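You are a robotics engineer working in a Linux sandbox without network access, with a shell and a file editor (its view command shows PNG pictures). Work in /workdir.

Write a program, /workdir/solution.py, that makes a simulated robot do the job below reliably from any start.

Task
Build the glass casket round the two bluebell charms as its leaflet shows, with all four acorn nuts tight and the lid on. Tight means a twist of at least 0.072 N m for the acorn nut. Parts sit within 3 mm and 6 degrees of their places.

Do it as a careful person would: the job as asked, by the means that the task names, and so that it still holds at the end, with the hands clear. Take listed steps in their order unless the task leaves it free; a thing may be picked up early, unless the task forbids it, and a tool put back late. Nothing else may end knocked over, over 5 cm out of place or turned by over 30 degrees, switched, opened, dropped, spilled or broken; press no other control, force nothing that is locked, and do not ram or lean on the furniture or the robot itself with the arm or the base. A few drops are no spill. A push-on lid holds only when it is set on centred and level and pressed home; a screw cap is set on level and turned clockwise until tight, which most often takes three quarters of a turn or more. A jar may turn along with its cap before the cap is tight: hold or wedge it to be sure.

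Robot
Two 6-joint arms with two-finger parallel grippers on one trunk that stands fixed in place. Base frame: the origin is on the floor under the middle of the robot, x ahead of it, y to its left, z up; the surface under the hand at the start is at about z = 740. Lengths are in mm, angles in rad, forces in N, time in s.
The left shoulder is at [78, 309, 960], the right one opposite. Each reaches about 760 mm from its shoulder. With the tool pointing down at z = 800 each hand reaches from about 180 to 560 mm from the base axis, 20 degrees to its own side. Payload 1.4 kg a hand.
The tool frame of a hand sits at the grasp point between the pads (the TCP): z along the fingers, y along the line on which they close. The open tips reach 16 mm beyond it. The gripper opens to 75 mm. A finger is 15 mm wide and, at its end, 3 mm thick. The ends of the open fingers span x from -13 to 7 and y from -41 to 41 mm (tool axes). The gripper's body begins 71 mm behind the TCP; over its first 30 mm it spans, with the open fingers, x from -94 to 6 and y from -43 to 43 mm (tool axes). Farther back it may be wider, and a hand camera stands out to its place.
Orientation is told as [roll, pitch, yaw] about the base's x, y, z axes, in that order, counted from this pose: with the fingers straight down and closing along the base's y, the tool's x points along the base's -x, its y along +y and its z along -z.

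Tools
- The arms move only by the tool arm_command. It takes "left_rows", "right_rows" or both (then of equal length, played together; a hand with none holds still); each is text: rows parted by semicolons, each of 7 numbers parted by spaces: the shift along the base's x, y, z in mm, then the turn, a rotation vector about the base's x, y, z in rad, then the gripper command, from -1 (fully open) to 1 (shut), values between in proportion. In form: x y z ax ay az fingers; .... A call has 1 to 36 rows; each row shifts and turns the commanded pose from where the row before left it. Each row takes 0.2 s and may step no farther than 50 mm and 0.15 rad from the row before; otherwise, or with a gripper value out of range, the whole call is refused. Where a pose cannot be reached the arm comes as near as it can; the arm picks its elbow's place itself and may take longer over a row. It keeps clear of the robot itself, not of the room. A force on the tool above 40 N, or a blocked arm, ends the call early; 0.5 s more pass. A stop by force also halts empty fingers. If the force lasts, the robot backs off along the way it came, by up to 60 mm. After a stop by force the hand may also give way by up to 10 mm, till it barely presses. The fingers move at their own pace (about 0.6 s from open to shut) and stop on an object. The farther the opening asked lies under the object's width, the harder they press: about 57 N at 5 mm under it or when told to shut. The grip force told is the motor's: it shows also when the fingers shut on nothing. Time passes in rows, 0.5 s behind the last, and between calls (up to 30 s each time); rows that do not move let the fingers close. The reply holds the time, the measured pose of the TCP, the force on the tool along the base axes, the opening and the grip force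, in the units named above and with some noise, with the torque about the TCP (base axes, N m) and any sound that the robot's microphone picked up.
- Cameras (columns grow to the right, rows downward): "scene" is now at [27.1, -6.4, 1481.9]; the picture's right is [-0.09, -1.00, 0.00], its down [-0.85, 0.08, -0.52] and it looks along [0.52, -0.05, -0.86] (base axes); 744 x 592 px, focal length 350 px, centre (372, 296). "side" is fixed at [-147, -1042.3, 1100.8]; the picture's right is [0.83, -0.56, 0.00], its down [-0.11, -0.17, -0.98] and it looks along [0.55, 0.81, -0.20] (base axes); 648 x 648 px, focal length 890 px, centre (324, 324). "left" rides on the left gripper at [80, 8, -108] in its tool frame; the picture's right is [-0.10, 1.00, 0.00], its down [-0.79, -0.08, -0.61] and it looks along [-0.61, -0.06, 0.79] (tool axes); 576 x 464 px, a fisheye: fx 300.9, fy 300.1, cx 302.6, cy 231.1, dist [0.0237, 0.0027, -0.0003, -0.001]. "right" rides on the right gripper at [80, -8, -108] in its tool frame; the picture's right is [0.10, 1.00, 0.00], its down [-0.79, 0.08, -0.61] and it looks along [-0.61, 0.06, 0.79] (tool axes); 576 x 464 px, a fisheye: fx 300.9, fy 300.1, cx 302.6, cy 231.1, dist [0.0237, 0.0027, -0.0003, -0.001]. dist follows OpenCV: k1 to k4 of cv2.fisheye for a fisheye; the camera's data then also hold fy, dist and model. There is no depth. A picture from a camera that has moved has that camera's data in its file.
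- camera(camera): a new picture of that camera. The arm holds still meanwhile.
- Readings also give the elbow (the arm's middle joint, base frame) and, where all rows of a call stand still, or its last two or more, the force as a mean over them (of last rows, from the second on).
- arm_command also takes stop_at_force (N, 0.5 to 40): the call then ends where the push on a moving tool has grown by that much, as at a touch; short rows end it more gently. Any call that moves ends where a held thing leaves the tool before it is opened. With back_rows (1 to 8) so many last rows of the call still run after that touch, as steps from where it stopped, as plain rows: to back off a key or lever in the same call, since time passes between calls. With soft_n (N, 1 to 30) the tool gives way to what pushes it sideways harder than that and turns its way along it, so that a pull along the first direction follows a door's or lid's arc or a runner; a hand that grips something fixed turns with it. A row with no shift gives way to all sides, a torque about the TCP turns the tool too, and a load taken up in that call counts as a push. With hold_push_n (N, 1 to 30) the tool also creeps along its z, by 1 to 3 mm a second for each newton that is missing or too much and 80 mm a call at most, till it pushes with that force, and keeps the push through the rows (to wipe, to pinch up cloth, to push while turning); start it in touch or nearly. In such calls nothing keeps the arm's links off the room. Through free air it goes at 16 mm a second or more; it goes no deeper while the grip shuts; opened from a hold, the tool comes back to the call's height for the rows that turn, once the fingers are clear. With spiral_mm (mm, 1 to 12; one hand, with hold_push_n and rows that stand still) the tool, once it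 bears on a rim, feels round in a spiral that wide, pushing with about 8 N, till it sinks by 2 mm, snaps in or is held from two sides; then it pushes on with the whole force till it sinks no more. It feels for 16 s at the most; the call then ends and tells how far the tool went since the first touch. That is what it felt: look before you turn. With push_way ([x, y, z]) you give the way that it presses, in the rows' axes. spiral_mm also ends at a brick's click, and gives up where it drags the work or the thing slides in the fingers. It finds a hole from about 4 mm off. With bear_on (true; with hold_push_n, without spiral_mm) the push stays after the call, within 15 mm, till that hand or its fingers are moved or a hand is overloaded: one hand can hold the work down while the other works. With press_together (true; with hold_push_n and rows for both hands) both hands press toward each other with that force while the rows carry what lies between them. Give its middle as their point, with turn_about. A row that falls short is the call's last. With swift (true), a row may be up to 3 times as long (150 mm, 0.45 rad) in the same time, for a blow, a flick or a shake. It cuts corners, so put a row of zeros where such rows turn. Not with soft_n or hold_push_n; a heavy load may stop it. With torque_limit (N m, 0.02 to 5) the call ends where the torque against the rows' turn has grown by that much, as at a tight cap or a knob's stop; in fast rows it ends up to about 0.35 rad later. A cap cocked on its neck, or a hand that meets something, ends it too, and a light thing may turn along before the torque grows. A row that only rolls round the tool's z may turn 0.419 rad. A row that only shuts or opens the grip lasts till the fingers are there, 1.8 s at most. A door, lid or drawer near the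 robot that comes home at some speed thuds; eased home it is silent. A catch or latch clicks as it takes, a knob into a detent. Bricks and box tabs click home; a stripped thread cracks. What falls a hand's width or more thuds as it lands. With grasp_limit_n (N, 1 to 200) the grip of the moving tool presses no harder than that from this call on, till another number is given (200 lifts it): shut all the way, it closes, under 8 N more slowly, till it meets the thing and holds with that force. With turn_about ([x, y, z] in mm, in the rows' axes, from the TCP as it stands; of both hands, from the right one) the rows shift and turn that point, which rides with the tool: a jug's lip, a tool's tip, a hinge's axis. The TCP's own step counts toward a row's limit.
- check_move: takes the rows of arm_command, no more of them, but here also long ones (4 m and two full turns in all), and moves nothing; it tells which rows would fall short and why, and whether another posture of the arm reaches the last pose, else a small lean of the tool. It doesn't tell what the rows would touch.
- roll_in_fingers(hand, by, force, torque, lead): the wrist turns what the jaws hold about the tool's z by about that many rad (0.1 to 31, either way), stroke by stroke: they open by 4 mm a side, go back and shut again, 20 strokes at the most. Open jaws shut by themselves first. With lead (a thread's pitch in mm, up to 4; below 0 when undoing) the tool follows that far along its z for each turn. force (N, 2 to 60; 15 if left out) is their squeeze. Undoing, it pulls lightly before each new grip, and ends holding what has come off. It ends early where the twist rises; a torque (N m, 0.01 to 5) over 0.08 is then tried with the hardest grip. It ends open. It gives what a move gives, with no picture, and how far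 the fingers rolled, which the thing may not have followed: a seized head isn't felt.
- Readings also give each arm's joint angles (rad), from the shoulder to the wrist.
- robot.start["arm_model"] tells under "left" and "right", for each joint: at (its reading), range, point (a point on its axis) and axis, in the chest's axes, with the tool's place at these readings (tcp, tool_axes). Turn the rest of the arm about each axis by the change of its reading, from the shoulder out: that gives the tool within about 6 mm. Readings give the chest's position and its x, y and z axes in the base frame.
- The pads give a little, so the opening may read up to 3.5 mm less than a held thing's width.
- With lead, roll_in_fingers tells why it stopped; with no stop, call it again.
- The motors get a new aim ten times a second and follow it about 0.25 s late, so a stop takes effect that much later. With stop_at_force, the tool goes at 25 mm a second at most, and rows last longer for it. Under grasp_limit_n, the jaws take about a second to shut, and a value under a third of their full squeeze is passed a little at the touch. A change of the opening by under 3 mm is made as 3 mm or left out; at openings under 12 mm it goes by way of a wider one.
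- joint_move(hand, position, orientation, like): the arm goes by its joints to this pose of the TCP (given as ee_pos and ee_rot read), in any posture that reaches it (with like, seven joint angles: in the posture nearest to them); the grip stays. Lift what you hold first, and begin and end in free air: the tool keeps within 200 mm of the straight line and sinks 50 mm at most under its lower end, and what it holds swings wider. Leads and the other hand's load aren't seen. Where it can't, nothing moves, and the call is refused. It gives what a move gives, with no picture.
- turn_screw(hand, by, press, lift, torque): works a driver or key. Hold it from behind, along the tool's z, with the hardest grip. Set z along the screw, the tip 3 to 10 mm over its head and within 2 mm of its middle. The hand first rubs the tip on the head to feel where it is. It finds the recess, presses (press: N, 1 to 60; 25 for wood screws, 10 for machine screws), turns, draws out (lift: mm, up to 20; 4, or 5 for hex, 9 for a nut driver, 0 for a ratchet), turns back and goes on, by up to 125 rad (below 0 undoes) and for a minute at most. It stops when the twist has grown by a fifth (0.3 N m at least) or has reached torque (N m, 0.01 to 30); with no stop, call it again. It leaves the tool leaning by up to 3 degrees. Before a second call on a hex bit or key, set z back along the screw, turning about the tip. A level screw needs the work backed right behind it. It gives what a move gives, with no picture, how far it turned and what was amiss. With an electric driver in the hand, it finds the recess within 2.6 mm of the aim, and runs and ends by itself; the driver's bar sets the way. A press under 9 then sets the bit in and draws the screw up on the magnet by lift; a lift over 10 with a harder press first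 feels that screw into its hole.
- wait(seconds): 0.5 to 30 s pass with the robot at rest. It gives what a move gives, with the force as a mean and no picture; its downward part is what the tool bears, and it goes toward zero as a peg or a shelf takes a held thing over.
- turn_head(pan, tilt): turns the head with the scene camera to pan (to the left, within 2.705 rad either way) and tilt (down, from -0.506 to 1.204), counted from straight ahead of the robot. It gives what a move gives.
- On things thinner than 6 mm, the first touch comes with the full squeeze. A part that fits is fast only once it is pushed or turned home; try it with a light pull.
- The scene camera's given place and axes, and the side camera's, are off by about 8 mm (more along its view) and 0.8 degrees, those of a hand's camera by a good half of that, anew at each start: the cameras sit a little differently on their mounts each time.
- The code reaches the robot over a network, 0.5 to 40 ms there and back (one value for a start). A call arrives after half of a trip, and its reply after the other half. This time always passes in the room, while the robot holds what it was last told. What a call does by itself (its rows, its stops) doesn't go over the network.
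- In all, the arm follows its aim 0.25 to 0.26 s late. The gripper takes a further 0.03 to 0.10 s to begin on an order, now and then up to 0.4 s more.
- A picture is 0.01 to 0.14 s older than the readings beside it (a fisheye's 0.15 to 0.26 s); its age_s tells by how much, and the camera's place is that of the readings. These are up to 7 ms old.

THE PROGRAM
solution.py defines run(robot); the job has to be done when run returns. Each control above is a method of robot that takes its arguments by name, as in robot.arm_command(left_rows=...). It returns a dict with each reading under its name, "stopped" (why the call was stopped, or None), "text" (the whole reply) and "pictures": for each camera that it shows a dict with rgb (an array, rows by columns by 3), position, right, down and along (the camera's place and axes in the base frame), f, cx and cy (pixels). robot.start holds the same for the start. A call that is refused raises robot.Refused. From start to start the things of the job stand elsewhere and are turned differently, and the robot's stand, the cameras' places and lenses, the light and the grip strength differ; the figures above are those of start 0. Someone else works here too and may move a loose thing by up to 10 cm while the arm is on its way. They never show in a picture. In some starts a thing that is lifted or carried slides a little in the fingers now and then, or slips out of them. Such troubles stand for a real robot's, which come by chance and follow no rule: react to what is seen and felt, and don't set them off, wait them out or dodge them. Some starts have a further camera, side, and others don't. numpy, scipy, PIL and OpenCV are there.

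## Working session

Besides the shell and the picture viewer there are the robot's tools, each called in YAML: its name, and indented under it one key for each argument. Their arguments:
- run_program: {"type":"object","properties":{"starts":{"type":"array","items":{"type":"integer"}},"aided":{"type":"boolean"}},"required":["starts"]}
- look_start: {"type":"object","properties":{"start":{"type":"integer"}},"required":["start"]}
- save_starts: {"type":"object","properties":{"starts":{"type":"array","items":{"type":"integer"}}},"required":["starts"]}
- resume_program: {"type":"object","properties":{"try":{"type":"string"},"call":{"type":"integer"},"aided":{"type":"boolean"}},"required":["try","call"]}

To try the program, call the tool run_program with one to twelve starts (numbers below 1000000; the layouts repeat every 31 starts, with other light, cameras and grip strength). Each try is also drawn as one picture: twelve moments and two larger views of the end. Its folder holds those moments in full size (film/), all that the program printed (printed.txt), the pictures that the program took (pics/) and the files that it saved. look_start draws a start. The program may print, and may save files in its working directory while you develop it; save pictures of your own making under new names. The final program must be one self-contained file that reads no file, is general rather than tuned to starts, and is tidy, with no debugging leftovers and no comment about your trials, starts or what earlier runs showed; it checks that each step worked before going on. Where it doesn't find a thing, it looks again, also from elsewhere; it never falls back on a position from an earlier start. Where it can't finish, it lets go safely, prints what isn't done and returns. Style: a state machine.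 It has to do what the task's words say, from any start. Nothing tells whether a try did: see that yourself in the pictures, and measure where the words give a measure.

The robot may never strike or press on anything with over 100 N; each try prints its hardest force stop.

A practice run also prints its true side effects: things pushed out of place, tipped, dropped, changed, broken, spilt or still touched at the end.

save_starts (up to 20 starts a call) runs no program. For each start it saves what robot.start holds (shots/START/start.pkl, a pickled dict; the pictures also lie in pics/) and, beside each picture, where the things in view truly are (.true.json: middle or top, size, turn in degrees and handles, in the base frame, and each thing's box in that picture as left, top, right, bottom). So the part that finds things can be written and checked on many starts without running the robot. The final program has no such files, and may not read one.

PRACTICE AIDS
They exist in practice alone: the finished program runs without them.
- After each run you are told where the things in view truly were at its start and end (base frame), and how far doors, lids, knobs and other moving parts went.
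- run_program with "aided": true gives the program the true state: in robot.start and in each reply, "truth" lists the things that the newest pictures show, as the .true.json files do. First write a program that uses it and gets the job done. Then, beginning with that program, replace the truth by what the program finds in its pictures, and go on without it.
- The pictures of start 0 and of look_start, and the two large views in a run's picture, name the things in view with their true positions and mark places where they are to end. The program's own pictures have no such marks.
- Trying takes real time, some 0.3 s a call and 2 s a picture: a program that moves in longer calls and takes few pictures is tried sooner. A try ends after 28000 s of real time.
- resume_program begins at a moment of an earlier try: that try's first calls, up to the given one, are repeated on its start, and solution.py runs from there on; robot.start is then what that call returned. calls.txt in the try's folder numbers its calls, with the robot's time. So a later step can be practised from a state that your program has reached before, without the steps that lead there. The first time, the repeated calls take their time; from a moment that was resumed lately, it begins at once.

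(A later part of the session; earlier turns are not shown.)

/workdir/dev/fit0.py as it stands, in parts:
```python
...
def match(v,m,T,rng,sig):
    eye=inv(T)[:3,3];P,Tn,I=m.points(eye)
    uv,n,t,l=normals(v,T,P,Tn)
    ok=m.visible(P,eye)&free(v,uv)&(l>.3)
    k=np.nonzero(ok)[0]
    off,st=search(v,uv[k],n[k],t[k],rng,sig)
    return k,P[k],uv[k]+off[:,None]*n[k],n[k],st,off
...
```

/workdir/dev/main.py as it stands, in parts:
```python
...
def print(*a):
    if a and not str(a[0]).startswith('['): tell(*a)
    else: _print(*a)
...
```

run_program:
  starts: [94,103,105,108,109,110,112,113,115,118,119,120]
  aided: true

```text
start 94: the program ran to its end; ended at 3282 s after 1993 calls; force stops 1, the hardest at 40 N; side effects: none; picture: runs/042_start94/film.png
truly, at the start (base frame, mm): casket base middle [561.0, 133.0, 773.0], turned 59.0 degrees; velvet cushion middle [403.0, 164.0, 746.0], turned 27.0 degrees; bluebell charm middle [355.0, -48.0, 746.0], turned 84.0 degrees; bluebell charm middle [773.0, -202.0, 752.0], turned 159.0 degrees; long pane middle [611.0, 360.0, 771.0], turned -77.0 degrees; short pane middle [564.0, 349.0, 771.0], turned -77.0 degrees; long pane middle [517.0, 338.0, 771.0], turned -77.0 degrees; short pane middle [470.0, 327.0, 771.0], turned -77.0 degrees; casket rim middle [569.0, -56.0, 759.0], turned -96.0 degrees; casket lid middle [449.0, -59.0, 753.0], turned -92.0 degrees; acorn nut middle [344.0, -1.0, 747.0], turned 157.0 degrees; acorn nut middle [373.0, -114.0, 747.0], turned -128.0 degrees; acorn nut middle [368.0, 93.0, 747.0], turned -3.0 degrees; acorn nut middle [548.0, -251.0, 746.0], turned -130.0 degrees; glass pearl middle [460.0, -395.0, 755.0], turned 0.0 degrees; faceted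 bead middle [460.0, -345.0, 758.0], turned 0.0 degrees
truly, at the end (base frame, mm): casket base middle [371.0, 100.0, 773.0], turned -91.0 degrees; velvet cushion middle [372.0, 99.0, 758.0], turned -91.0 degrees; bluebell charm middle [362.0, 73.0, 767.0], turned 93.0 degrees; bluebell charm middle [365.0, 125.0, 767.0], turned 87.0 degrees; long pane middle [408.0, 99.0, 775.0], turned 89.0 degrees; short pane middle [370.0, 43.0, 775.0], turned 178.0 degrees; long pane middle [334.0, 101.0, 775.0], turned -91.0 degrees; short pane middle [373.0, 157.0, 775.0], turned -1.0 degrees; casket rim middle [371.0, 100.0, 800.0], turned -91.0 degrees; casket lid middle [371.0, 100.0, 809.0], turned -91.0 degrees; acorn nut middle [335.0, 158.0, 811.0], turned -104.0 degrees; acorn nut middle [333.0, 44.0, 811.0], turned 65.0 degrees; acorn nut middle [407.0, 42.0, 811.0], turned -146.0 degrees; acorn nut middle [409.0, 156.0, 811.0], turned 117.0 degrees; glass pearl middle [460.0, -396.0, 755.0], turned 0.0 degrees; faceted bead middle [460.0, -346.0, 758.0], turned 0.0 degrees
[204] fit_charms: the charm is not in its place
[419] fit_panes: the long pane is not in its place
[624] fit_panes: the long pane is not in its place
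[1993] END None setbacks 3 tight 4 seated 13

start 103: the program ran to its end; ended at 4132 s after 2683 calls; force stops 1, the hardest at 40 N; side effects: none; picture: runs/042_start103/film.png
truly, at the start (base frame, mm): casket base middle [540.0, 98.0, 773.0], turned 154.0 degrees; velvet cushion middle [354.0, -28.0, 746.0], turned 97.0 degrees; bluebell charm middle [389.0, -338.0, 746.0], turned -98.0 degrees; bluebell charm middle [763.0, -210.0, 746.0], turned -137.0 degrees; long pane middle [561.0, 268.0, 771.0], turned -111.0 degrees; short pane middle [517.0, 285.0, 771.0], turned -111.0 degrees; long pane middle [472.0, 302.0, 771.0], turned -111.0 degrees; short pane middle [427.0, 320.0, 771.0], turned -111.0 degrees; casket rim middle [577.0, -115.0, 759.0], turned -85.0 degrees; casket lid middle [451.0, -50.0, 753.0], turned -94.0 degrees; acorn nut middle [320.0, -201.0, 747.0], turned -25.0 degrees; acorn nut middle [759.0, -273.0, 747.0], turned -25.0 degrees; acorn nut middle [449.0, -151.0, 747.0], turned -97.0 degrees; acorn nut middle [417.0, -255.0, 755.0], turned 83.0 degrees; glass pearl middle [460.0, -445.0, 755.0], turned 0.0 degrees; faceted bead middle [460.0, -395.0, 758.0], turned 0.0 degrees
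truly, at the end (base frame, mm): casket base middle [358.0, 116.0, 773.0], turned -124.0 degrees; velvet cushion middle [358.0, 115.0, 758.0], turned 57.0 degrees; bluebell charm middle [375.0, 86.0, 775.0], turned -114.0 degrees; bluebell charm middle [381.0, 136.0, 767.0], turned -87.0 degrees; long pane middle [328.0, 136.0, 775.0], turned -124.0 degrees; short pane middle [390.0, 162.0, 775.0], turned -34.0 degrees; long pane middle [389.0, 95.0, 775.0], turned -124.0 degrees; short pane middle [326.0, 68.0, 775.0], turned -34.0 degrees; casket rim middle [358.0, 116.0, 800.0], turned -124.0 degrees; casket lid middle [358.0, 115.0, 810.0], turned -124.0 degrees; acorn nut middle [421.0, 142.0, 811.0], turned -162.0 degrees; acorn nut middle [356.0, 48.0, 811.0], turned -147.0 degrees; acorn nut middle [360.0, 184.0, 811.0], turned 180.0 degrees; acorn nut middle [295.0, 90.0, 811.0], turned -110.0 degrees; glass pearl middle [458.0, -446.0, 755.0], turned 1.0 degrees; faceted bead middle [457.0, -397.0, 758.0], turned 1.0 degrees
[291] fit_charms: the charm is not in its place
[344] fit_panes: the base is not where it was
[636] fit_panes: the long pane does not go to its seat
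[890] fit_panes: the long pane does not go to its seat
[1024] recover: the long pane does not go to its seat
[1328] fit_nuts: the nut is not where it was
[1794] fit_nuts: the nut is not where it was
[2683] END None setbacks 7 tight 4 seated 13

start 105: the program ran to its end; ended at 2739 s after 1518 calls; force stops 0; side effects: none; picture: runs/042_start105/film.png
truly, at the start (base frame, mm): casket base middle [535.0, 160.0, 773.0], turned -141.0 degrees; velvet cushion middle [371.0, 222.0, 746.0], turned 11.0 degrees; bluebell charm middle [754.0, -188.0, 746.0], turned -42.0 degrees; bluebell charm middle [325.0, -215.0, 746.0], turned -156.0 degrees; long pane middle [610.0, 367.0, 771.0], turned -81.0 degrees; short pane middle [563.0, 359.0, 771.0], turned -81.0 degrees; long pane middle [515.0, 351.0, 771.0], turned -81.0 degrees; short pane middle [468.0, 344.0, 771.0], turned -81.0 degrees; casket rim middle [593.0, -22.0, 759.0], turned -86.0 degrees; casket lid middle [428.0, -35.0, 753.0], turned 1.0 degrees; acorn nut middle [452.0, -102.0, 747.0], turned 48.0 degrees; acorn nut middle [346.0, 72.0, 747.0], turned -172.0 degrees; acorn nut middle [343.0, -325.0, 747.0], turned 172.0 degrees; acorn nut middle [499.0, -112.0, 747.0], turned -49.0 degrees; acorn board middle [510.0, -195.0, 744.0], turned -90.0 degrees; fluted bead middle [460.0, -295.0, 752.0], turned 0.0 degrees
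truly, at the end (base frame, mm): casket base middle [350.0, 152.0, 773.0], turned 32.0 degrees; velvet cushion middle [350.0, 151.0, 758.0], turned -147.0 degrees; bluebell charm middle [367.0, 174.0, 767.0], turned 32.0 degrees; bluebell charm middle [323.0, 144.0, 767.0], turned 32.0 degrees; long pane middle [369.0, 120.0, 775.0], turned 32.0 degrees; short pane middle [302.0, 121.0, 775.0], turned 122.0 degrees; long pane middle [330.0, 183.0, 775.0], turned -148.0 degrees; short pane middle [398.0, 182.0, 775.0], turned -58.0 degrees; casket rim middle [351.0, 152.0, 800.0], turned -148.0 degrees; casket lid middle [428.0, -35.0, 753.0], turned 1.0 degrees; acorn nut middle [282.0, 153.0, 812.0], turned -152.0 degrees; acorn nut middle [379.0, 213.0, 812.0], turned 177.0 degrees; acorn nut middle [418.0, 151.0, 812.0], turned 151.0 degrees; acorn nut middle [322.0, 90.0, 811.0], turned -6.0 degrees; rim board middle [593.0, -22.0, 748.0], turned -86.0 degrees; pane board middle [538.0, 357.0, 750.0], turned -80.0 degrees
[354] fit_panes: the long pane is not in its place
[601] fit_panes: the long pane is not in its place
[1433] tighten_nuts: the right hand misses the rim
[1448] tighten_nuts: the right hand misses the rim
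[1462] tighten_nuts: the right hand misses the rim
[1475] tighten_nuts: the right hand misses the rim
[1490] tighten_nuts: the right hand misses the rim
[1504] tighten_nuts: the right hand misses the rim
[1518] tighten_nuts: the right hand misses the rim
[1518] END recover setbacks 9 tight 0 seated 12

start 108: the program ran to its end; ended at 2980 s after 1820 calls; force stops 0; side effects: none; picture: runs/042_start108/film.png
truly, at the start (base frame, mm): casket base middle [526.0, 35.0, 773.0], turned 49.0 degrees; velvet cushion middle [341.0, 202.0, 746.0], turned 115.0 degrees; bluebell charm middle [340.0, -389.0, 746.0], turned -143.0 degrees; bluebell charm middle [467.0, -141.0, 746.0], turned 94.0 degrees; long pane middle [585.0, 260.0, 771.0], turned -71.0 degrees; short pane middle [540.0, 244.0, 771.0], turned -71.0 degrees; long pane middle [494.0, 228.0, 771.0], turned -71.0 degrees; short pane middle [449.0, 212.0, 771.0], turned -71.0 degrees; casket rim middle [575.0, -161.0, 759.0], turned -95.0 degrees; casket lid middle [353.0, -133.0, 753.0], turned 118.0 degrees; acorn nut middle [438.0, -89.0, 747.0], turned 93.0 degrees; acorn nut middle [343.0, -16.0, 747.0], turned -49.0 degrees; acorn nut middle [334.0, -270.0, 747.0], turned -165.0 degrees; acorn nut middle [750.0, -249.0, 747.0], turned 173.0 degrees; pane board middle [517.0, 236.0, 750.0], turned -71.0 degrees; acorn board middle [510.0, -295.0, 744.0], turned -90.0 degrees
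truly, at the end (base frame, mm): casket base middle [371.0, 22.0, 773.0], turned 90.0 degrees; velvet cushion middle [372.0, 22.0, 758.0], turned 90.0 degrees; bluebell charm middle [364.0, 48.0, 767.0], turned 89.0 degrees; bluebell charm middle [365.0, -4.0, 767.0], turned 89.0 degrees; long pane middle [409.0, 22.0, 775.0], turned -90.0 degrees; short pane middle [372.0, -35.0, 775.0], turned 0.0 degrees; long pane middle [335.0, 22.0, 775.0], turned -90.0 degrees; short pane middle [371.0, 79.0, 775.0], turned 0.0 degrees; casket rim middle [371.0, 23.0, 800.0], turned -89.0 degrees; casket lid middle [372.0, 22.0, 809.0], turned 91.0 degrees; acorn nut middle [334.0, 79.0, 811.0], turned -132.0 degrees; acorn nut middle [409.0, -35.0, 811.0], turned -52.0 degrees; acorn nut middle [335.0, -35.0, 811.0], turned -82.0 degrees; acorn nut middle [408.0, 79.0, 811.0], turned -160.0 degrees; glass pearl middle [460.0, -495.0, 755.0], turned 0.0 degrees; faceted bead middle [460.0, -445.0, 758.0], turned 0.0 degrees
[1820] END None setbacks 0 tight 4 seated 13

start 109: the program ran to its end; ended at 3115 s after 1898 calls; force stops 0; side effects: none; picture: runs/042_start109/film.png
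truly, at the start (base frame, mm): casket base middle [548.0, 65.0, 773.0], turned -81.0 degrees; velvet cushion middle [363.0, 63.0, 746.0], turned 22.0 degrees; bluebell charm middle [383.0, -329.0, 746.0], turned -131.0 degrees; bluebell charm middle [588.0, -226.0, 754.0], turned -123.0 degrees; long pane middle [566.0, 270.0, 771.0], turned -85.0 degrees; short pane middle [518.0, 266.0, 771.0], turned -85.0 degrees; long pane middle [471.0, 262.0, 771.0], turned -85.0 degrees; short pane middle [423.0, 258.0, 771.0], turned -85.0 degrees; casket rim middle [585.0, -105.0, 759.0], turned -90.0 degrees; casket lid middle [399.0, -58.0, 753.0], turned -25.0 degrees; acorn nut middle [753.0, -327.0, 747.0], turned 106.0 degrees; acorn nut middle [333.0, -222.0, 747.0], turned 81.0 degrees; acorn nut middle [484.0, -154.0, 747.0], turned 34.0 degrees; acorn nut middle [384.0, -166.0, 747.0], turned 55.0 degrees; acorn board middle [510.0, -245.0, 744.0], turned -90.0 degrees; fluted bead middle [460.0, -345.0, 752.0], turned 0.0 degrees
truly, at the end (base frame, mm): casket base middle [382.0, -6.0, 773.0], turned -110.0 degrees; velvet cushion middle [383.0, -5.0, 758.0], turned -110.0 degrees; bluebell charm middle [367.0, -26.0, 767.0], turned 73.0 degrees; bluebell charm middle [384.0, 23.0, 767.0], turned 71.0 degrees; long pane middle [416.0, -18.0, 775.0], turned 70.0 degrees; short pane middle [363.0, -59.0, 775.0], turned -20.0 degrees; long pane middle [347.0, 7.0, 775.0], turned -110.0 degrees; short pane middle [402.0, 48.0, 775.0], turned -20.0 degrees; casket rim middle [382.0, -7.0, 800.0], turned -110.0 degrees; casket lid middle [382.0, -7.0, 809.0], turned -110.0 degrees; acorn nut middle [436.0, 35.0, 811.0], turned -58.0 degrees; acorn nut middle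 [397.0, -72.0, 811.0], turned -34.0 degrees; acorn nut middle [367.0, 60.0, 811.0], turned -130.0 degrees; acorn nut middle [328.0, -47.0, 811.0], turned -79.0 degrees; glass pearl middle [460.0, -445.0, 755.0], turned 0.0 degrees; faceted bead middle [460.0, -395.0, 758.0], turned 0.0 degrees
[1898] END None setbacks 0 tight 4 seated 13

start 110: the program ran to its end; ended at 1994 s after 1169 calls; force stops 0; side effects: casket nut is still touched; casket rim is still touched; picture: runs/042_start110/film.png
truly, at the start (base frame, mm): casket base middle [525.0, 17.0, 773.0], turned -80.0 degrees; velvet cushion middle [351.0, 33.0, 746.0], turned 123.0 degrees; bluebell charm middle [699.0, -164.0, 746.0], turned -174.0 degrees; bluebell charm middle [644.0, -300.0, 750.0], turned -82.0 degrees; long pane middle [572.0, 185.0, 771.0], turned -115.0 degrees; short pane middle [528.0, 205.0, 771.0], turned -115.0 degrees; long pane middle [485.0, 225.0, 771.0], turned -115.0 degrees; short pane middle [441.0, 245.0, 771.0], turned -115.0 degrees; casket rim middle [567.0, -164.0, 759.0], turned -90.0 degrees; casket lid middle [415.0, -123.0, 753.0], turned 179.0 degrees; acorn nut middle [360.0, -435.0, 747.0], turned -175.0 degrees; acorn nut middle [450.0, -210.0, 747.0], turned -62.0 degrees; acorn nut middle [445.0, -298.0, 755.0], turned 39.0 degrees; acorn nut middle [400.0, -394.0, 747.0], turned 119.0 degrees; pane board middle [506.0, 215.0, 750.0], turned -115.0 degrees; glass pearl middle [460.0, -495.0, 755.0], turned 0.0 degrees
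truly, at the end (base frame, mm): casket base middle [355.0, 211.0, 774.0], turned 77.0 degrees; velvet cushion middle [354.0, 213.0, 759.0], turned 77.0 degrees; bluebell charm middle [351.0, 241.0, 768.0], turned 80.0 degrees; bluebell charm middle [340.0, 189.0, 767.0], turned 80.0 degrees; long pane middle [319.0, 220.0, 776.0], turned 77.0 degrees; short pane middle [367.0, 267.0, 777.0], turned 167.0 degrees; long pane middle [390.0, 203.0, 776.0], turned 77.0 degrees; short pane middle [341.0, 156.0, 775.0], turned 167.0 degrees; casket rim middle [354.0, 212.0, 801.0], turned 77.0 degrees; casket lid middle [415.0, -123.0, 753.0], turned 179.0 degrees; acorn nut middle [331.0, 275.0, 814.0], turned -162.0 degrees; acorn nut middle [305.0, 164.0, 812.0], turned 48.0 degrees; acorn nut middle [378.0, 147.0, 815.0], turned -67.0 degrees; acorn nut middle [403.0, 258.0, 814.0], turned -154.0 degrees; pane board middle [506.0, 215.0, 750.0], turned -115.0 degrees; glass pearl middle [460.0, -495.0, 755.0], turned 0.0 degrees
[161] fit_charms: the charm slipped out of the fingers
[1142] fit_nuts: the base is not where it was
[1145] recover: the left hand does not get to its place
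[1149] recover: the left hand does not get to its place
[1153] recover: the left hand does not get to its place
[1157] recover: the left hand does not get to its place
[1161] recover: the left hand does not get to its place
[1165] recover: the left hand does not get to its place
[1169] recover: the left hand does not get to its place
[1169] END recover setbacks 9 tight 0 seated 11

start 112: the program ran to its end; ended at 1069 s after 654 calls; force stops 0; side effects: casket rim is still touched; picture: runs/042_start112/film.png
truly, at the start (base frame, mm): casket base middle [520.0, 120.0, 773.0], turned -86.0 degrees; velvet cushion middle [347.0, 135.0, 746.0], turned 55.0 degrees; bluebell charm middle [361.0, -111.0, 746.0], turned 65.0 degrees; bluebell charm middle [726.0, -136.0, 746.0], turned -61.0 degrees; long pane middle [511.0, 344.0, 771.0], turned -97.0 degrees; short pane middle [463.0, 350.0, 771.0], turned -97.0 degrees; long pane middle [415.0, 356.0, 771.0], turned -97.0 degrees; short pane middle [368.0, 362.0, 771.0], turned -97.0 degrees; casket rim middle [527.0, -47.0, 759.0], turned -86.0 degrees; casket lid middle [340.0, -19.0, 753.0], turned -10.0 degrees; acorn nut middle [362.0, -173.0, 746.0], turned 126.0 degrees; acorn nut middle [302.0, -115.0, 747.0], turned 65.0 degrees; acorn nut middle [557.0, -157.0, 746.0], turned 39.0 degrees; acorn nut middle [435.0, 197.0, 747.0], turned 164.0 degrees; glass pearl middle [410.0, -395.0, 755.0], turned 0.0 degrees; faceted bead middle [410.0, -345.0, 758.0], turned 0.0 degrees
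truly, at the end (base frame, mm): casket base middle [327.0, -11.0, 774.0], turned -90.0 degrees; velvet cushion middle [326.0, -11.0, 758.0], turned -90.0 degrees; bluebell charm middle [335.0, -37.0, 767.0], turned -91.0 degrees; bluebell charm middle [334.0, 15.0, 767.0], turned -91.0 degrees; long pane middle [290.0, -10.0, 775.0], turned -90.0 degrees; short pane middle [326.0, -68.0, 775.0], turned 0.0 degrees; long pane middle [363.0, -11.0, 775.0], turned -90.0 degrees; short pane middle [327.0, 47.0, 775.0], turned 0.0 degrees; casket rim middle [339.0, -15.0, 809.0], turned 94.0 degrees; casket lid middle [327.0, -419.0, 753.0], turned -86.0 degrees; acorn nut middle [413.0, -129.0, 746.0], turned -19.0 degrees; acorn nut middle [302.0, -115.0, 747.0], turned 65.0 degrees; acorn nut middle [327.0, 131.0, 746.0], turned -42.0 degrees; acorn nut middle [435.0, 197.0, 747.0], turned 164.0 degrees; rim board middle [527.0, -47.0, 748.0], turned -86.0 degrees; acorn board middle [460.0, -216.0, 744.0], turned -85.0 degrees
[601] fit_rim: the rim is not in its place
[613] fit_rim: the rim was missed by the fingers
[630] fit_rim: the base is not where it was
[634] recover: the right hand does not get to its place
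[638] recover: the right hand does not get to its place
[642] recover: the right hand does not get to its place
[646] recover: the right hand does not get to its place
[650] recover: the right hand does not get to its place
[654] recover: the right hand does not get to its place
[654] END recover setbacks 9 tight 0 seated 7

start 113: the program ran to its end; ended at 2604 s after 1414 calls; force stops 0; side effects: none; picture: runs/042_start113/film.png
truly, at the start (base frame, mm): casket base middle [571.0, 157.0, 773.0], turned 153.0 degrees; velvet cushion middle [405.0, 183.0, 746.0], turned -153.0 degrees; bluebell charm middle [395.0, 25.0, 746.0], turned 18.0 degrees; bluebell charm middle [380.0, -203.0, 746.0], turned 33.0 degrees; long pane middle [636.0, 327.0, 771.0], turned -96.0 degrees; short pane middle [588.0, 332.0, 771.0], turned -96.0 degrees; long pane middle [540.0, 337.0, 771.0], turned -96.0 degrees; short pane middle [492.0, 342.0, 771.0], turned -96.0 degrees; casket rim middle [615.0, -24.0, 759.0], turned -95.0 degrees; casket lid middle [481.0, -78.0, 753.0], turned 92.0 degrees; acorn nut middle [520.0, 11.0, 747.0], turned 16.0 degrees; acorn nut middle [473.0, 27.0, 747.0], turned -82.0 degrees; acorn nut middle [746.0, -143.0, 747.0], turned 176.0 degrees; acorn nut middle [511.0, 61.0, 747.0], turned 47.0 degrees; fluted bead middle [510.0, -295.0, 752.0], turned 0.0 degrees; acorn board middle [560.0, -195.0, 744.0], turned -90.0 degrees
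truly, at the end (base frame, mm): casket base middle [597.0, 28.0, 778.0], turned -175.0 degrees; velvet cushion middle [597.0, 28.0, 762.0], turned 6.0 degrees; bluebell charm middle [568.0, 35.0, 769.0], turned 17.0 degrees; bluebell charm middle [620.0, 40.0, 772.0], turned 18.0 degrees; long pane middle [600.0, -9.0, 780.0], turned 5.0 degrees; short pane middle [653.0, 34.0, 782.0], turned -85.0 degrees; long pane middle [593.0, 65.0, 778.0], turned -175.0 degrees; short pane middle [539.0, 22.0, 776.0], turned -85.0 degrees; casket rim middle [595.0, 29.0, 804.0], turned 5.0 degrees; casket lid middle [485.0, -76.0, 753.0], turned 92.0 degrees; acorn nut middle [541.0, -14.0, 814.0], turned 114.0 degrees; acorn nut middle [648.0, 71.0, 817.0], turned 138.0 degrees; acorn nut middle [654.0, -3.0, 821.0], turned -176.0 degrees; acorn nut middle [534.0, 60.0, 811.0], turned 124.0 degrees; acorn board middle [560.0, -195.0, 744.0], turned -90.0 degrees; rim board middle [659.0, -58.0, 748.0], turned -91.0 degrees
[1340] tighten_nuts: the right hand does not get to its place
[1349] tighten_nuts: the left hand does not get to its place
[1359] tighten_nuts: the right hand does not get to its place
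[1369] tighten_nuts: the left hand does not get to its place
[1377] tighten_nuts: the right hand does not get to its place
[1387] tighten_nuts: the left hand does not get to its place
[1396] tighten_nuts: the right hand does not get to its place
[1406] tighten_nuts: the left hand does not get to its place
[1414] tighten_nuts: the right hand does not get to its place
[1414] END recover setbacks 9 tight 1 seated 12

start 115: the program ran to its end; ended at 3303 s after 1948 calls; force stops 0; side effects: none; picture: runs/042_start115/film.png
truly, at the start (base frame, mm): casket base middle [506.0, 47.0, 773.0], turned 134.0 degrees; velvet cushion middle [343.0, 18.0, 746.0], turned 38.0 degrees; bluebell charm middle [640.0, -61.0, 746.0], turned 60.0 degrees; bluebell charm middle [339.0, -229.0, 754.0], turned 19.0 degrees; long pane middle [680.0, 103.0, 771.0], turned -164.0 degrees; short pane middle [667.0, 149.0, 771.0], turned -164.0 degrees; long pane middle [653.0, 196.0, 771.0], turned -164.0 degrees; short pane middle [640.0, 242.0, 771.0], turned -164.0 degrees; casket rim middle [481.0, -205.0, 759.0], turned -135.0 degrees; casket lid middle [409.0, -92.0, 753.0], turned -108.0 degrees; acorn nut middle [519.0, -384.0, 747.0], turned 28.0 degrees; acorn nut middle [518.0, -451.0, 747.0], turned 39.0 degrees; acorn nut middle [285.0, -73.0, 747.0], turned -79.0 degrees; acorn nut middle [545.0, -103.0, 747.0], turned -17.0 degrees; faceted bead middle [230.0, -435.0, 758.0], turned -45.0 degrees; fluted bead middle [265.0, -400.0, 752.0], turned -45.0 degrees
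truly, at the end (base frame, mm): casket base middle [326.0, -71.0, 773.0], turned -145.0 degrees; velvet cushion middle [327.0, -70.0, 758.0], turned 35.0 degrees; bluebell charm middle [301.0, -77.0, 767.0], turned 39.0 degrees; bluebell charm middle [343.0, -48.0, 767.0], turned 40.0 degrees; long pane middle [348.0, -100.0, 775.0], turned 35.0 degrees; short pane middle [280.0, -104.0, 775.0], turned 125.0 degrees; long pane middle [305.0, -40.0, 775.0], turned 35.0 degrees; short pane middle [373.0, -37.0, 775.0], turned 125.0 degrees; casket rim middle [326.0, -71.0, 800.0], turned -145.0 degrees; casket lid middle [400.0, -155.0, 753.0], turned 47.0 degrees; acorn nut middle [301.0, -134.0, 811.0], turned 169.0 degrees; acorn nut middle [351.0, -8.0, 811.0], turned -121.0 degrees; acorn nut middle [258.0, -73.0, 811.0], turned 161.0 degrees; acorn nut middle [394.0, -68.0, 812.0], turned -57.0 degrees; acorn board middle [331.0, -253.0, 744.0], turned -141.0 degrees; spare green bead middle [262.0, -325.0, 758.0], turned -45.0 degrees
[298] fit_charms: the charm is not in its place
[614] fit_rim: the rim is not in its place
[1891] tighten_nuts: the left hand does not get to its place
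[1900] tighten_nuts: the left hand does not get to its place
[1909] tighten_nuts: the right hand does not get to its place
[1920] tighten_nuts: the left hand does not get to its place
[1929] tighten_nuts: the left hand does not get to its place
[1939] tighten_nuts: the left hand does not get to its place
[1948] tighten_nuts: the right hand does not get to its place
[1948] END recover setbacks 9 tight 3 seated 12

start 118: the program ran to its end; ended at 3096 s after 1880 calls; force stops 0; side effects: none; picture: runs/042_start118/film.png
truly, at the start (base frame, mm): casket base middle [533.0, 13.0, 773.0], turned 179.0 degrees; velvet cushion middle [398.0, 104.0, 746.0], turned 70.0 degrees; bluebell charm middle [767.0, -330.0, 746.0], turned 167.0 degrees; bluebell charm middle [364.0, -424.0, 746.0], turned 125.0 degrees; long pane middle [624.0, 245.0, 771.0], turned -88.0 degrees; short pane middle [576.0, 244.0, 771.0], turned -88.0 degrees; long pane middle [528.0, 243.0, 771.0], turned -88.0 degrees; short pane middle [480.0, 241.0, 771.0], turned -88.0 degrees; casket rim middle [560.0, -158.0, 759.0], turned -90.0 degrees; casket lid middle [413.0, -120.0, 753.0], turned 7.0 degrees; acorn nut middle [543.0, -283.0, 754.0], turned 47.0 degrees; acorn nut middle [424.0, -26.0, 747.0], turned -6.0 degrees; acorn nut middle [344.0, -216.0, 747.0], turned 88.0 degrees; acorn nut middle [550.0, -334.0, 746.0], turned -67.0 degrees; fluted bead middle [460.0, -395.0, 752.0], turned 0.0 degrees; acorn board middle [537.0, -286.0, 744.0], turned -91.0 degrees
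truly, at the end (base frame, mm): casket base middle [367.0, 7.0, 773.0], turned 91.0 degrees; velvet cushion middle [367.0, 7.0, 758.0], turned 91.0 degrees; bluebell charm middle [358.0, 34.0, 767.0], turned 91.0 degrees; bluebell charm middle [359.0, -18.0, 767.0], turned 91.0 degrees; long pane middle [404.0, 7.0, 775.0], turned 91.0 degrees; short pane middle [368.0, -50.0, 775.0], turned 1.0 degrees; long pane middle [330.0, 6.0, 775.0], turned 91.0 degrees; short pane middle [366.0, 64.0, 775.0], turned -179.0 degrees; casket rim middle [367.0, 7.0, 800.0], turned -90.0 degrees; casket lid middle [367.0, 7.0, 809.0], turned -90.0 degrees; acorn nut middle [329.0, 63.0, 811.0], turned -146.0 degrees; acorn nut middle [403.0, 64.0, 811.0], turned 176.0 degrees; acorn nut middle [405.0, -50.0, 811.0], turned -32.0 degrees; acorn nut middle [331.0, -51.0, 811.0], turned 43.0 degrees; glass pearl middle [460.0, -495.0, 755.0], turned 0.0 degrees; faceted bead middle [460.0, -445.0, 758.0], turned 0.0 degrees
[1880] END None setbacks 0 tight 4 seated 13

start 119: the program ran to its end; ended at 3308 s after 2033 calls; force stops 1, the hardest at 40 N; side effects: none; picture: runs/042_start119/film.png
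truly, at the start (base frame, mm): casket base middle [523.0, 79.0, 773.0], turned 30.0 degrees; velvet cushion middle [378.0, 226.0, 746.0], turned 119.0 degrees; bluebell charm middle [337.0, -283.0, 746.0], turned -12.0 degrees; bluebell charm middle [786.0, -254.0, 746.0], turned -85.0 degrees; long pane middle [618.0, 280.0, 771.0], turned -88.0 degrees; short pane middle [570.0, 278.0, 771.0], turned -88.0 degrees; long pane middle [522.0, 276.0, 771.0], turned -88.0 degrees; short pane middle [474.0, 274.0, 771.0], turned -88.0 degrees; casket rim middle [580.0, -117.0, 759.0], turned -91.0 degrees; casket lid middle [397.0, -108.0, 753.0], turned 127.0 degrees; acorn nut middle [335.0, 48.0, 747.0], turned 99.0 degrees; acorn nut middle [521.0, -263.0, 755.0], turned -59.0 degrees; acorn nut middle [764.0, -185.0, 747.0], turned 42.0 degrees; acorn nut middle [387.0, -259.0, 755.0], turned 88.0 degrees; glass pearl middle [460.0, -445.0, 755.0], turned 0.0 degrees; faceted bead middle [460.0, -395.0, 758.0], turned 0.0 degrees
truly, at the end (base frame, mm): casket base middle [388.0, 6.0, 773.0], turned -116.0 degrees; velvet cushion middle [388.0, 7.0, 758.0], turned 64.0 degrees; bluebell charm middle [386.0, -20.0, 767.0], turned -116.0 degrees; bluebell charm middle [409.0, 27.0, 767.0], turned -114.0 degrees; long pane middle [421.0, -10.0, 775.0], turned 64.0 degrees; short pane middle [362.0, -45.0, 775.0], turned 154.0 degrees; long pane middle [354.0, 22.0, 775.0], turned -116.0 degrees; short pane middle [413.0, 58.0, 775.0], turned -26.0 degrees; casket rim middle [387.0, 6.0, 800.0], turned -116.0 degrees; casket lid middle [388.0, 6.0, 809.0], turned -116.0 degrees; acorn nut middle [446.0, 41.0, 811.0], turned 167.0 degrees; acorn nut middle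 [395.0, -61.0, 811.0], turned -117.0 degrees; acorn nut middle [380.0, 74.0, 811.0], turned -19.0 degrees; acorn nut middle [329.0, -28.0, 811.0], turned 152.0 degrees; glass pearl middle [460.0, -445.0, 755.0], turned 0.0 degrees; faceted bead middle [460.0, -395.0, 758.0], turned 0.0 degrees
[2033] END None setbacks 0 tight 4 seated 13

start 120: the program ran to its end; ended at 1870 s after 987 calls; force stops 0; side effects: none; picture: runs/042_start120/film.png
truly, at the start (base frame, mm): casket base middle [554.0, 47.0, 773.0], turned -2.0 degrees; velvet cushion middle [394.0, 164.0, 746.0], turned -86.0 degrees; bluebell charm middle [728.0, -297.0, 746.0], turned 53.0 degrees; bluebell charm middle [448.0, -131.0, 746.0], turned -35.0 degrees; long pane middle [616.0, 206.0, 771.0], turned -92.0 degrees; short pane middle [568.0, 208.0, 771.0], turned -92.0 degrees; long pane middle [520.0, 209.0, 771.0], turned -92.0 degrees; short pane middle [472.0, 211.0, 771.0], turned -92.0 degrees; casket rim middle [588.0, -99.0, 759.0], turned -85.0 degrees; casket lid middle [395.0, -14.0, 753.0], turned 47.0 degrees; acorn nut middle [509.0, -119.0, 747.0], turned -79.0 degrees; acorn nut middle [333.0, -175.0, 747.0], turned -103.0 degrees; acorn nut middle [380.0, -172.0, 747.0], turned -78.0 degrees; acorn nut middle [600.0, -215.0, 755.0], turned -61.0 degrees; acorn board middle [510.0, -245.0, 744.0], turned -90.0 degrees; fluted bead middle [460.0, -345.0, 752.0], turned 0.0 degrees
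truly, at the end (base frame, mm): casket base middle [370.0, 5.0, 773.0], turned -90.0 degrees; velvet cushion middle [371.0, 6.0, 758.0], turned -89.0 degrees; bluebell charm middle [379.0, 31.0, 767.0], turned -88.0 degrees; bluebell charm middle [380.0, -20.0, 767.0], turned -88.0 degrees; long pane middle [408.0, 5.0, 775.0], turned -90.0 degrees; short pane middle [371.0, -52.0, 775.0], turned 1.0 degrees; long pane middle [333.0, 4.0, 775.0], turned -89.0 degrees; short pane middle [370.0, 61.0, 775.0], turned 0.0 degrees; casket rim middle [371.0, 5.0, 800.0], turned -90.0 degrees; casket lid middle [373.0, 301.0, 753.0], turned 95.0 degrees; acorn nut middle [449.0, -110.0, 746.0], turned -3.0 degrees; acorn nut middle [408.0, -52.0, 812.0], turned -61.0 degrees; acorn nut middle [334.0, -53.0, 812.0], turned 35.0 degrees; acorn nut middle [577.0, -213.0, 754.0], turned -46.0 degrees; rim board middle [591.0, -105.0, 748.0], turned -85.0 degrees; acorn board middle [485.0, -239.0, 744.0], turned -91.0 degrees
[170] fit_charms: the charm is not in its place
[226] fit_charms: the rim slipped out of the fingers
[239] fit_charms: the rim is not where it was
[253] fit_charms: the rim is not where it was
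[267] fit_charms: the rim is not where it was
[281] fit_charms: the rim is not where it was
[302] fit_charms: the rim slipped out of the fingers
[628] fit_rim: the rim is not where it was
[987] fit_nuts: the nut is not where it was
[987] END recover setbacks 9 tight 0 seated 10
```

```bash
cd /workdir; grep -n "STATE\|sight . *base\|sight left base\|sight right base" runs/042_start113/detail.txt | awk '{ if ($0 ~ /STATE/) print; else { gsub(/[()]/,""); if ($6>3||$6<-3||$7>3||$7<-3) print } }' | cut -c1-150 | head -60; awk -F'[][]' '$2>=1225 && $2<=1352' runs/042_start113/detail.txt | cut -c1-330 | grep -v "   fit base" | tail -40
```

```text
1:[0] STATE survey 0 None
16:[12] sight left base True 3.67 4.10 -0.04 | 0.00 0.00 1.42 None 1
56:[43] STATE find_parts 89 89.0
88:[79] STATE place_base 198 203.7
96:[101] STATE place_base 239 243.3
105:[124] STATE place_base 278 275.2
107:[124] STATE fit_cushion 278 275.2
133:[158] STATE fit_charms 338 321.1
160:[196] STATE fit_charms 398 374.4
179:[227] STATE fit_charms 447 420.2
181:[227] STATE fit_panes 447 420.2
200:[266] STATE fit_panes 520 471.7
219:[302] STATE fit_panes 590 523.0
241:[340] STATE fit_panes 672 575.6
249:[357] STATE fit_panes 707 605.4
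271:[407] STATE fit_panes 797 669.5
273:[407] STATE return_rack 797 669.5
281:[424] STATE return_rack 826 697.5
283:[424] STATE gather_nuts 826 697.5
296:[479] STATE gather_nuts 957 795.6
305:[499] STATE gather_nuts 995 837.4
307:[499] STATE fit_rim 995 837.4
340:[576] STATE fit_nuts 1136 946.6
368:[666] STATE fit_nuts 1278 1085.5
421:[834] STATE fit_nuts 1621 1421.1
471:[994] STATE fit_nuts 1976 1768.1
514:[1128] STATE fit_nuts 2313 2068.9
537:[1198] STATE tighten_nuts 2513 2247.3
550:[1253] sight left base True -4.04 -1.20 -0.59 | 0.00 0.00 -3.30 None 53
588:[1340] STATE recover 2855 2440.9
590:[1345] STATE fit_nuts 2858 2447.0
592:[1345] STATE tighten_nuts 2859 2447.0
616:[1349] STATE recover 2876 2460.4
618:[1353] STATE fit_nuts 2890 2467.9
620:[1353] STATE tighten_nuts 2890 2467.9
645:[1359] STATE recover 2900 2482.7
647:[1364] STATE fit_nuts 2903 2488.5
649:[1364] STATE tighten_nuts 2904 2488.5
674:[1369] STATE recover 2938 2506.1
676:[1372] STATE fit_nuts 2940 2510.3
678:[1372] STATE tighten_nuts 2940 2510.3
703:[1377] STATE recover 2948 2523.8
705:[1382] STATE fit_nuts 2952 2529.9
707:[1382] STATE tighten_nuts 2952 2529.9
730:[1387] STATE recover 2967 2545.8
732:[1390] STATE fit_nuts 2969 2550.0
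734:[1390] STATE tighten_nuts 2969 2550.0
759:[1396] STATE recover 2978 2564.3
761:[1401] STATE fit_nuts 2981 2570.2
763:[1401] STATE tighten_nuts 2982 2570.2
787:[1406] STATE recover 2995 2586.2
789:[1408] STATE fit_nuts 2997 2589.5
791:[1408] STATE tighten_nuts 2997 2589.5
[1233]    felt [0.02, 0.04, 0.01, 0.02, 0.01, 0.02, 0.03, 0.01, 0.03] 11.3
[1237] sight left base True (0.01 0.24 -0.06 | 0.00 0.00 0.02) None 52
[1249]    felt [0.02, 0.03, 0.03, 0.04, 0.01, 0.01, -0.01, 0.0, 0.0] 11.9
[1253] sight left base True (-4.04 -1.20 -0.59 | 0.00 0.00 -3.30) None 53
[1266]    felt [0.07, 0.06, 0.05, 0.06, 0.04, 0.03, 0.04, 0.04, 0.03] 11.9
[1270] sight left base True (-0.06 0.71 0.16 | 0.00 0.00 0.51) None 54
[1283]    felt [0.02, 0.04, 0.0, 0.04, 0.04, 0.05, 0.03, 0.04, 0.03] 11.3
[1287] sight left base True (-0.39 -0.06 -0.08 | 0.00 0.00 0.10) None 55
[1299]    felt [0.01, 0.05, 0.02, 0.0, 0.0, 0.02, 0.03, -0.01, 0.0] 11.9
[1303] sight left base True (-0.18 0.07 0.05 | 0.00 0.00 0.51) None 56
[1316]    felt [0.01, 0.0, 0.05, 0.05, -0.01, 0.01, -0.03, 0.04, 0.03] 11.9
[1320] sight left base True (-0.20 -0.31 -0.08 | 0.00 0.00 0.20) None 57
[1331]    felt [0.02, 0.07, 0.04, 0.09, 0.14, 0.15] 11.3
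[1334]    steady l [-57. -37.] (0, 37.5) 29
[1338]    SHORT (-143.21 251.39 -54.08 | -7.85 -11.68 35.66) time: 2439.5
[1340]    SHORT (-143.18 251.23 -54.18 | -7.98 -11.69 35.61) time: 2440.9
[1340] tighten_nuts: the right hand does not get to its place
[1340] 
[1340] CHECKPOINT 1340_recover
[1340] STATE recover 2855 2440.9
[1345] CHECKPOINT 1345_fit_nuts
[1345] STATE fit_nuts 2858 2447.0
[1345] CHECKPOINT 1345_tighten_nuts
[1345] STATE tighten_nuts 2859 2447.0
[1345]    steady l [-57. -37.] (25, 37.5) 30
[1348]    SHORT (24.08 -0.68 36.84 | -1.14 -4.04 -2.23) time: 2459.1
[1349]    SHORT (21.98 -1.66 30.68 | -0.75 -3.91 0.50) time: 2460.4
[1349] tighten_nuts: the left hand does not get to its place
[1349] 
[1349] CHECKPOINT 1349_recover
[1349] STATE recover 2876 2460.4
```

View /workdir/runs/042_start113/film.png

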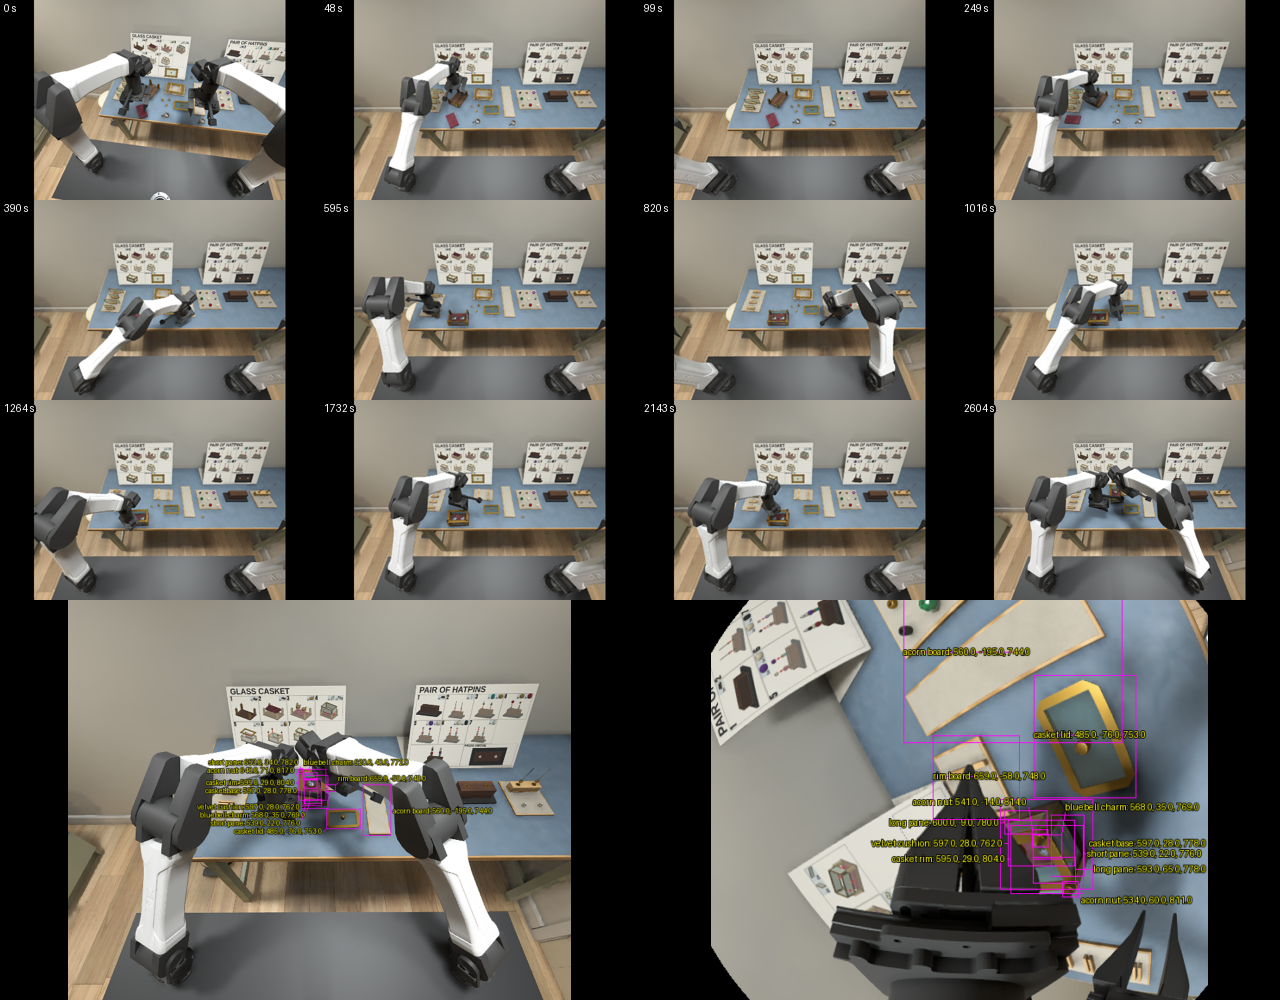

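```bash
cd /workdir; cat > ev.py <<'E'
import sys,re
run=sys.argv[1];lo,hi=(int(sys.argv[2]),int(sys.argv[3])) if len(sys.argv)>3 else (0,99999)
full=len(sys.argv)>3
for l in open(f'/workdir/runs/{run}/detail.txt'):
    m=re.match(r'\[(\d+)\] (.*)',l)
    if not m or not lo<=int(m[1])<=hi: continue
    t=m[2].strip()
    if not t or t.startswith('CHECKPOINT') : continue
    if full:
        if not t.startswith('fit ') or len(sys.argv)>4: print(m[1],t[:170])
        continue
    s=re.match(r'sight \w+ (\w+) (\w+) \((\S+) (\S+) (\S+) \| \S+ \S+ (\S+)\)',t)
    if s:
        if int(m[1])>60 and (s[2]=='False' or max(abs(float(s[3])),abs(float(s[4])),abs(float(s[6])))>4): print(m[1],t[:150])
    elif re.match(r'(site|STOP|SOUND|SHORT|\w+: |wiggle|END)',t): print(m[1],t[:170])
E
for s in 105 110 112; do echo == $s; python3 ev.py 042_start$s | head -50; done
```

```text
== 105
74 site (370.0 90.0 740.0 yaw 90.0 slant 0.0) 10.15
188 sight right rim True (3.00 -5.05 -0.28 | 0.00 0.00 -0.85) None 7
354 fit_panes: the long pane is not in its place
601 fit_panes: the long pane is not in its place
841 sight left base True (-4.33 1.50 0.26 | 0.00 0.00 0.30) None 25
1396 sight left base False (0.00 0.00 0.00 | 0.00 0.00 0.00) None None
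1396 sight left base True (-14.27 20.44 0.23 | 0.00 0.00 -23.17) None 51
1405 sight left base False (0.00 0.00 0.00 | 0.00 0.00 0.00) None None
1405 sight left base True (-3.99 9.83 -0.38 | 0.00 0.00 -11.23) None 52
1426 sight right base False (0.00 0.00 0.00 | 0.00 0.00 0.00) 53 53
1433 tighten_nuts: the right hand misses the rim
1442 sight right base False (0.00 0.00 0.00 | 0.00 0.00 0.00) None None
1448 tighten_nuts: the right hand misses the rim
1456 sight right base False (0.00 0.00 0.00 | 0.00 0.00 0.00) None None
1462 tighten_nuts: the right hand misses the rim
1470 sight right base False (0.00 0.00 0.00 | 0.00 0.00 0.00) None None
1475 tighten_nuts: the right hand misses the rim
1484 sight right base False (0.00 0.00 0.00 | 0.00 0.00 0.00) None None
1490 tighten_nuts: the right hand misses the rim
1499 sight right base False (0.00 0.00 0.00 | 0.00 0.00 0.00) None None
1504 tighten_nuts: the right hand misses the rim
1512 sight right base False (0.00 0.00 0.00 | 0.00 0.00 0.00) None None
1518 tighten_nuts: the right hand misses the rim
1518 END recover setbacks 9 tight 0 seated 12
== 110
75 site (370.0 10.0 740.0 yaw 90.0 slant 0.0) 6.02
160 STOP arm_command stopped in row 8 (right hand): the held thing left the tool; the commanded pose is now the measured one
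161 fit_charms: the charm slipped out of the fingers
1120 sight left base True (-2.92 5.09 0.12 | 0.00 0.00 0.75) 38 39
1142 sight left base False (0.00 0.00 0.00 | 0.00 0.00 0.00) None None
1142 fit_nuts: the base is not where it was
1143 SHORT (-4.63 8.68 -33.71 | 1.94 1.14 -0.87) time: 1964.8
1145 SHORT (-4.92 8.75 -33.49 | 2.10 1.21 -0.30) time: 1966.9
1145 recover: the left hand does not get to its place
1147 SHORT (-4.80 8.27 -33.47 | 2.10 1.33 -0.33) time: 1969.3
1149 SHORT (-4.90 8.17 -33.65 | 2.28 1.32 -0.33) time: 1971.4
1149 recover: the left hand does not get to its place
1151 SHORT (-4.94 8.08 -33.64 | 2.21 1.39 -0.49) time: 1973.8
1153 SHORT (-5.16 7.68 -33.51 | 1.99 1.21 -0.23) time: 1976.0
1153 recover: the left hand does not get to its place
1155 SHORT (-5.36 7.47 -33.63 | 1.88 1.21 -0.21) time: 1978.4
1157 SHORT (-5.12 8.44 -33.72 | 1.88 1.21 -0.12) time: 1980.5
1157 recover: the left hand does not get to its place
1159 SHORT (-4.90 8.38 -33.71 | 2.00 1.20 -0.06) time: 1982.9
1161 SHORT (-5.01 8.25 -33.59 | 1.87 1.33 -0.32) time: 1985.0
1161 recover: the left hand does not get to its place
1163 SHORT (-4.84 8.47 -33.59 | 1.88 1.32 -0.11) time: 1987.3
1165 SHORT (-4.90 8.47 -33.69 | 1.88 1.32 -0.09) time: 1989.4
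1165 recover: the left hand does not get to its place
1167 SHORT (-4.60 8.65 -33.67 | 2.00 1.37 0.00) time: 1991.8
1169 SHORT (-4.62 8.30 -33.55 | 1.89 1.49 -0.02) time: 1993.9
1169 recover: the left hand does not get to its place
1169 END recover setbacks 9 tight 0 seated 11
== 112
81 site (330.0 -10.0 740.0 yaw 90.0 slant 0.0) 4.08
516 sight right rim True (4.28 -3.98 -0.00 | 0.00 0.00 -0.34) None 15
601 fit_rim: the rim is not in its place
613 fit_rim: the rim was missed by the fingers
618 sight right rim False (0.00 0.00 0.00 | 0.00 0.00 0.00) None None
618 sight right rim False (0.00 0.00 0.00 | 0.00 0.00 0.00) None None
628 sight right base False (0.00 0.00 0.00 | 0.00 0.00 0.00) None None
628 sight right base False (0.00 0.00 0.00 | 0.00 0.00 0.00) None None
630 sight right base False (0.00 0.00 0.00 | 0.00 0.00 0.00) None None
630 sight right base False (0.00 0.00 0.00 | 0.00 0.00 0.00) None None
630 fit_rim: the base is not where it was
632 SHORT (-2.31 0.89 -40.43 | -0.56 1.24 0.69) time: 1043.8
634 SHORT (-1.47 0.07 -40.31 | -0.45 1.30 0.45) time: 1045.8
634 recover: the right hand does not get to its place
636 SHORT (-1.02 0.83 -39.87 | -0.23 1.33 0.57) time: 1048.3
638 SHORT (-1.45 1.05 -40.29 | 0.18 1.32 0.53) time: 1050.4
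638 recover: the right hand does not get to its place
640 SHORT (-1.43 1.28 -39.91 | 0.17 1.43 0.50) time: 1052.8
642 SHORT (-1.72 0.89 -39.67 | 0.54 1.14 0.64) time: 1054.9
642 recover: the right hand does not get to its place
644 SHORT (-0.59 3.13 -39.63 | 0.97 1.30 0.79) time: 1057.4
646 SHORT (-0.17 2.97 -39.72 | 0.97 1.30 0.80) time: 1059.5
646 recover: the right hand does not get to its place
648 SHORT (-0.05 3.06 -39.52 | 0.97 1.30 0.81) time: 1062.1
650 SHORT (0.33 3.01 -39.12 | 1.02 1.36 0.70) time: 1064.2
650 recover: the right hand does not get to its place
652 SHORT (0.16 3.27 -39.72 | 1.13 1.43 0.60) time: 1066.7
654 SHORT (-0.28 3.07 -39.29 | 1.24 1.44 0.61) time: 1068.8
654 recover: the right hand does not get to its place
654 END recover setbacks 9 tight 0 seated 7
```

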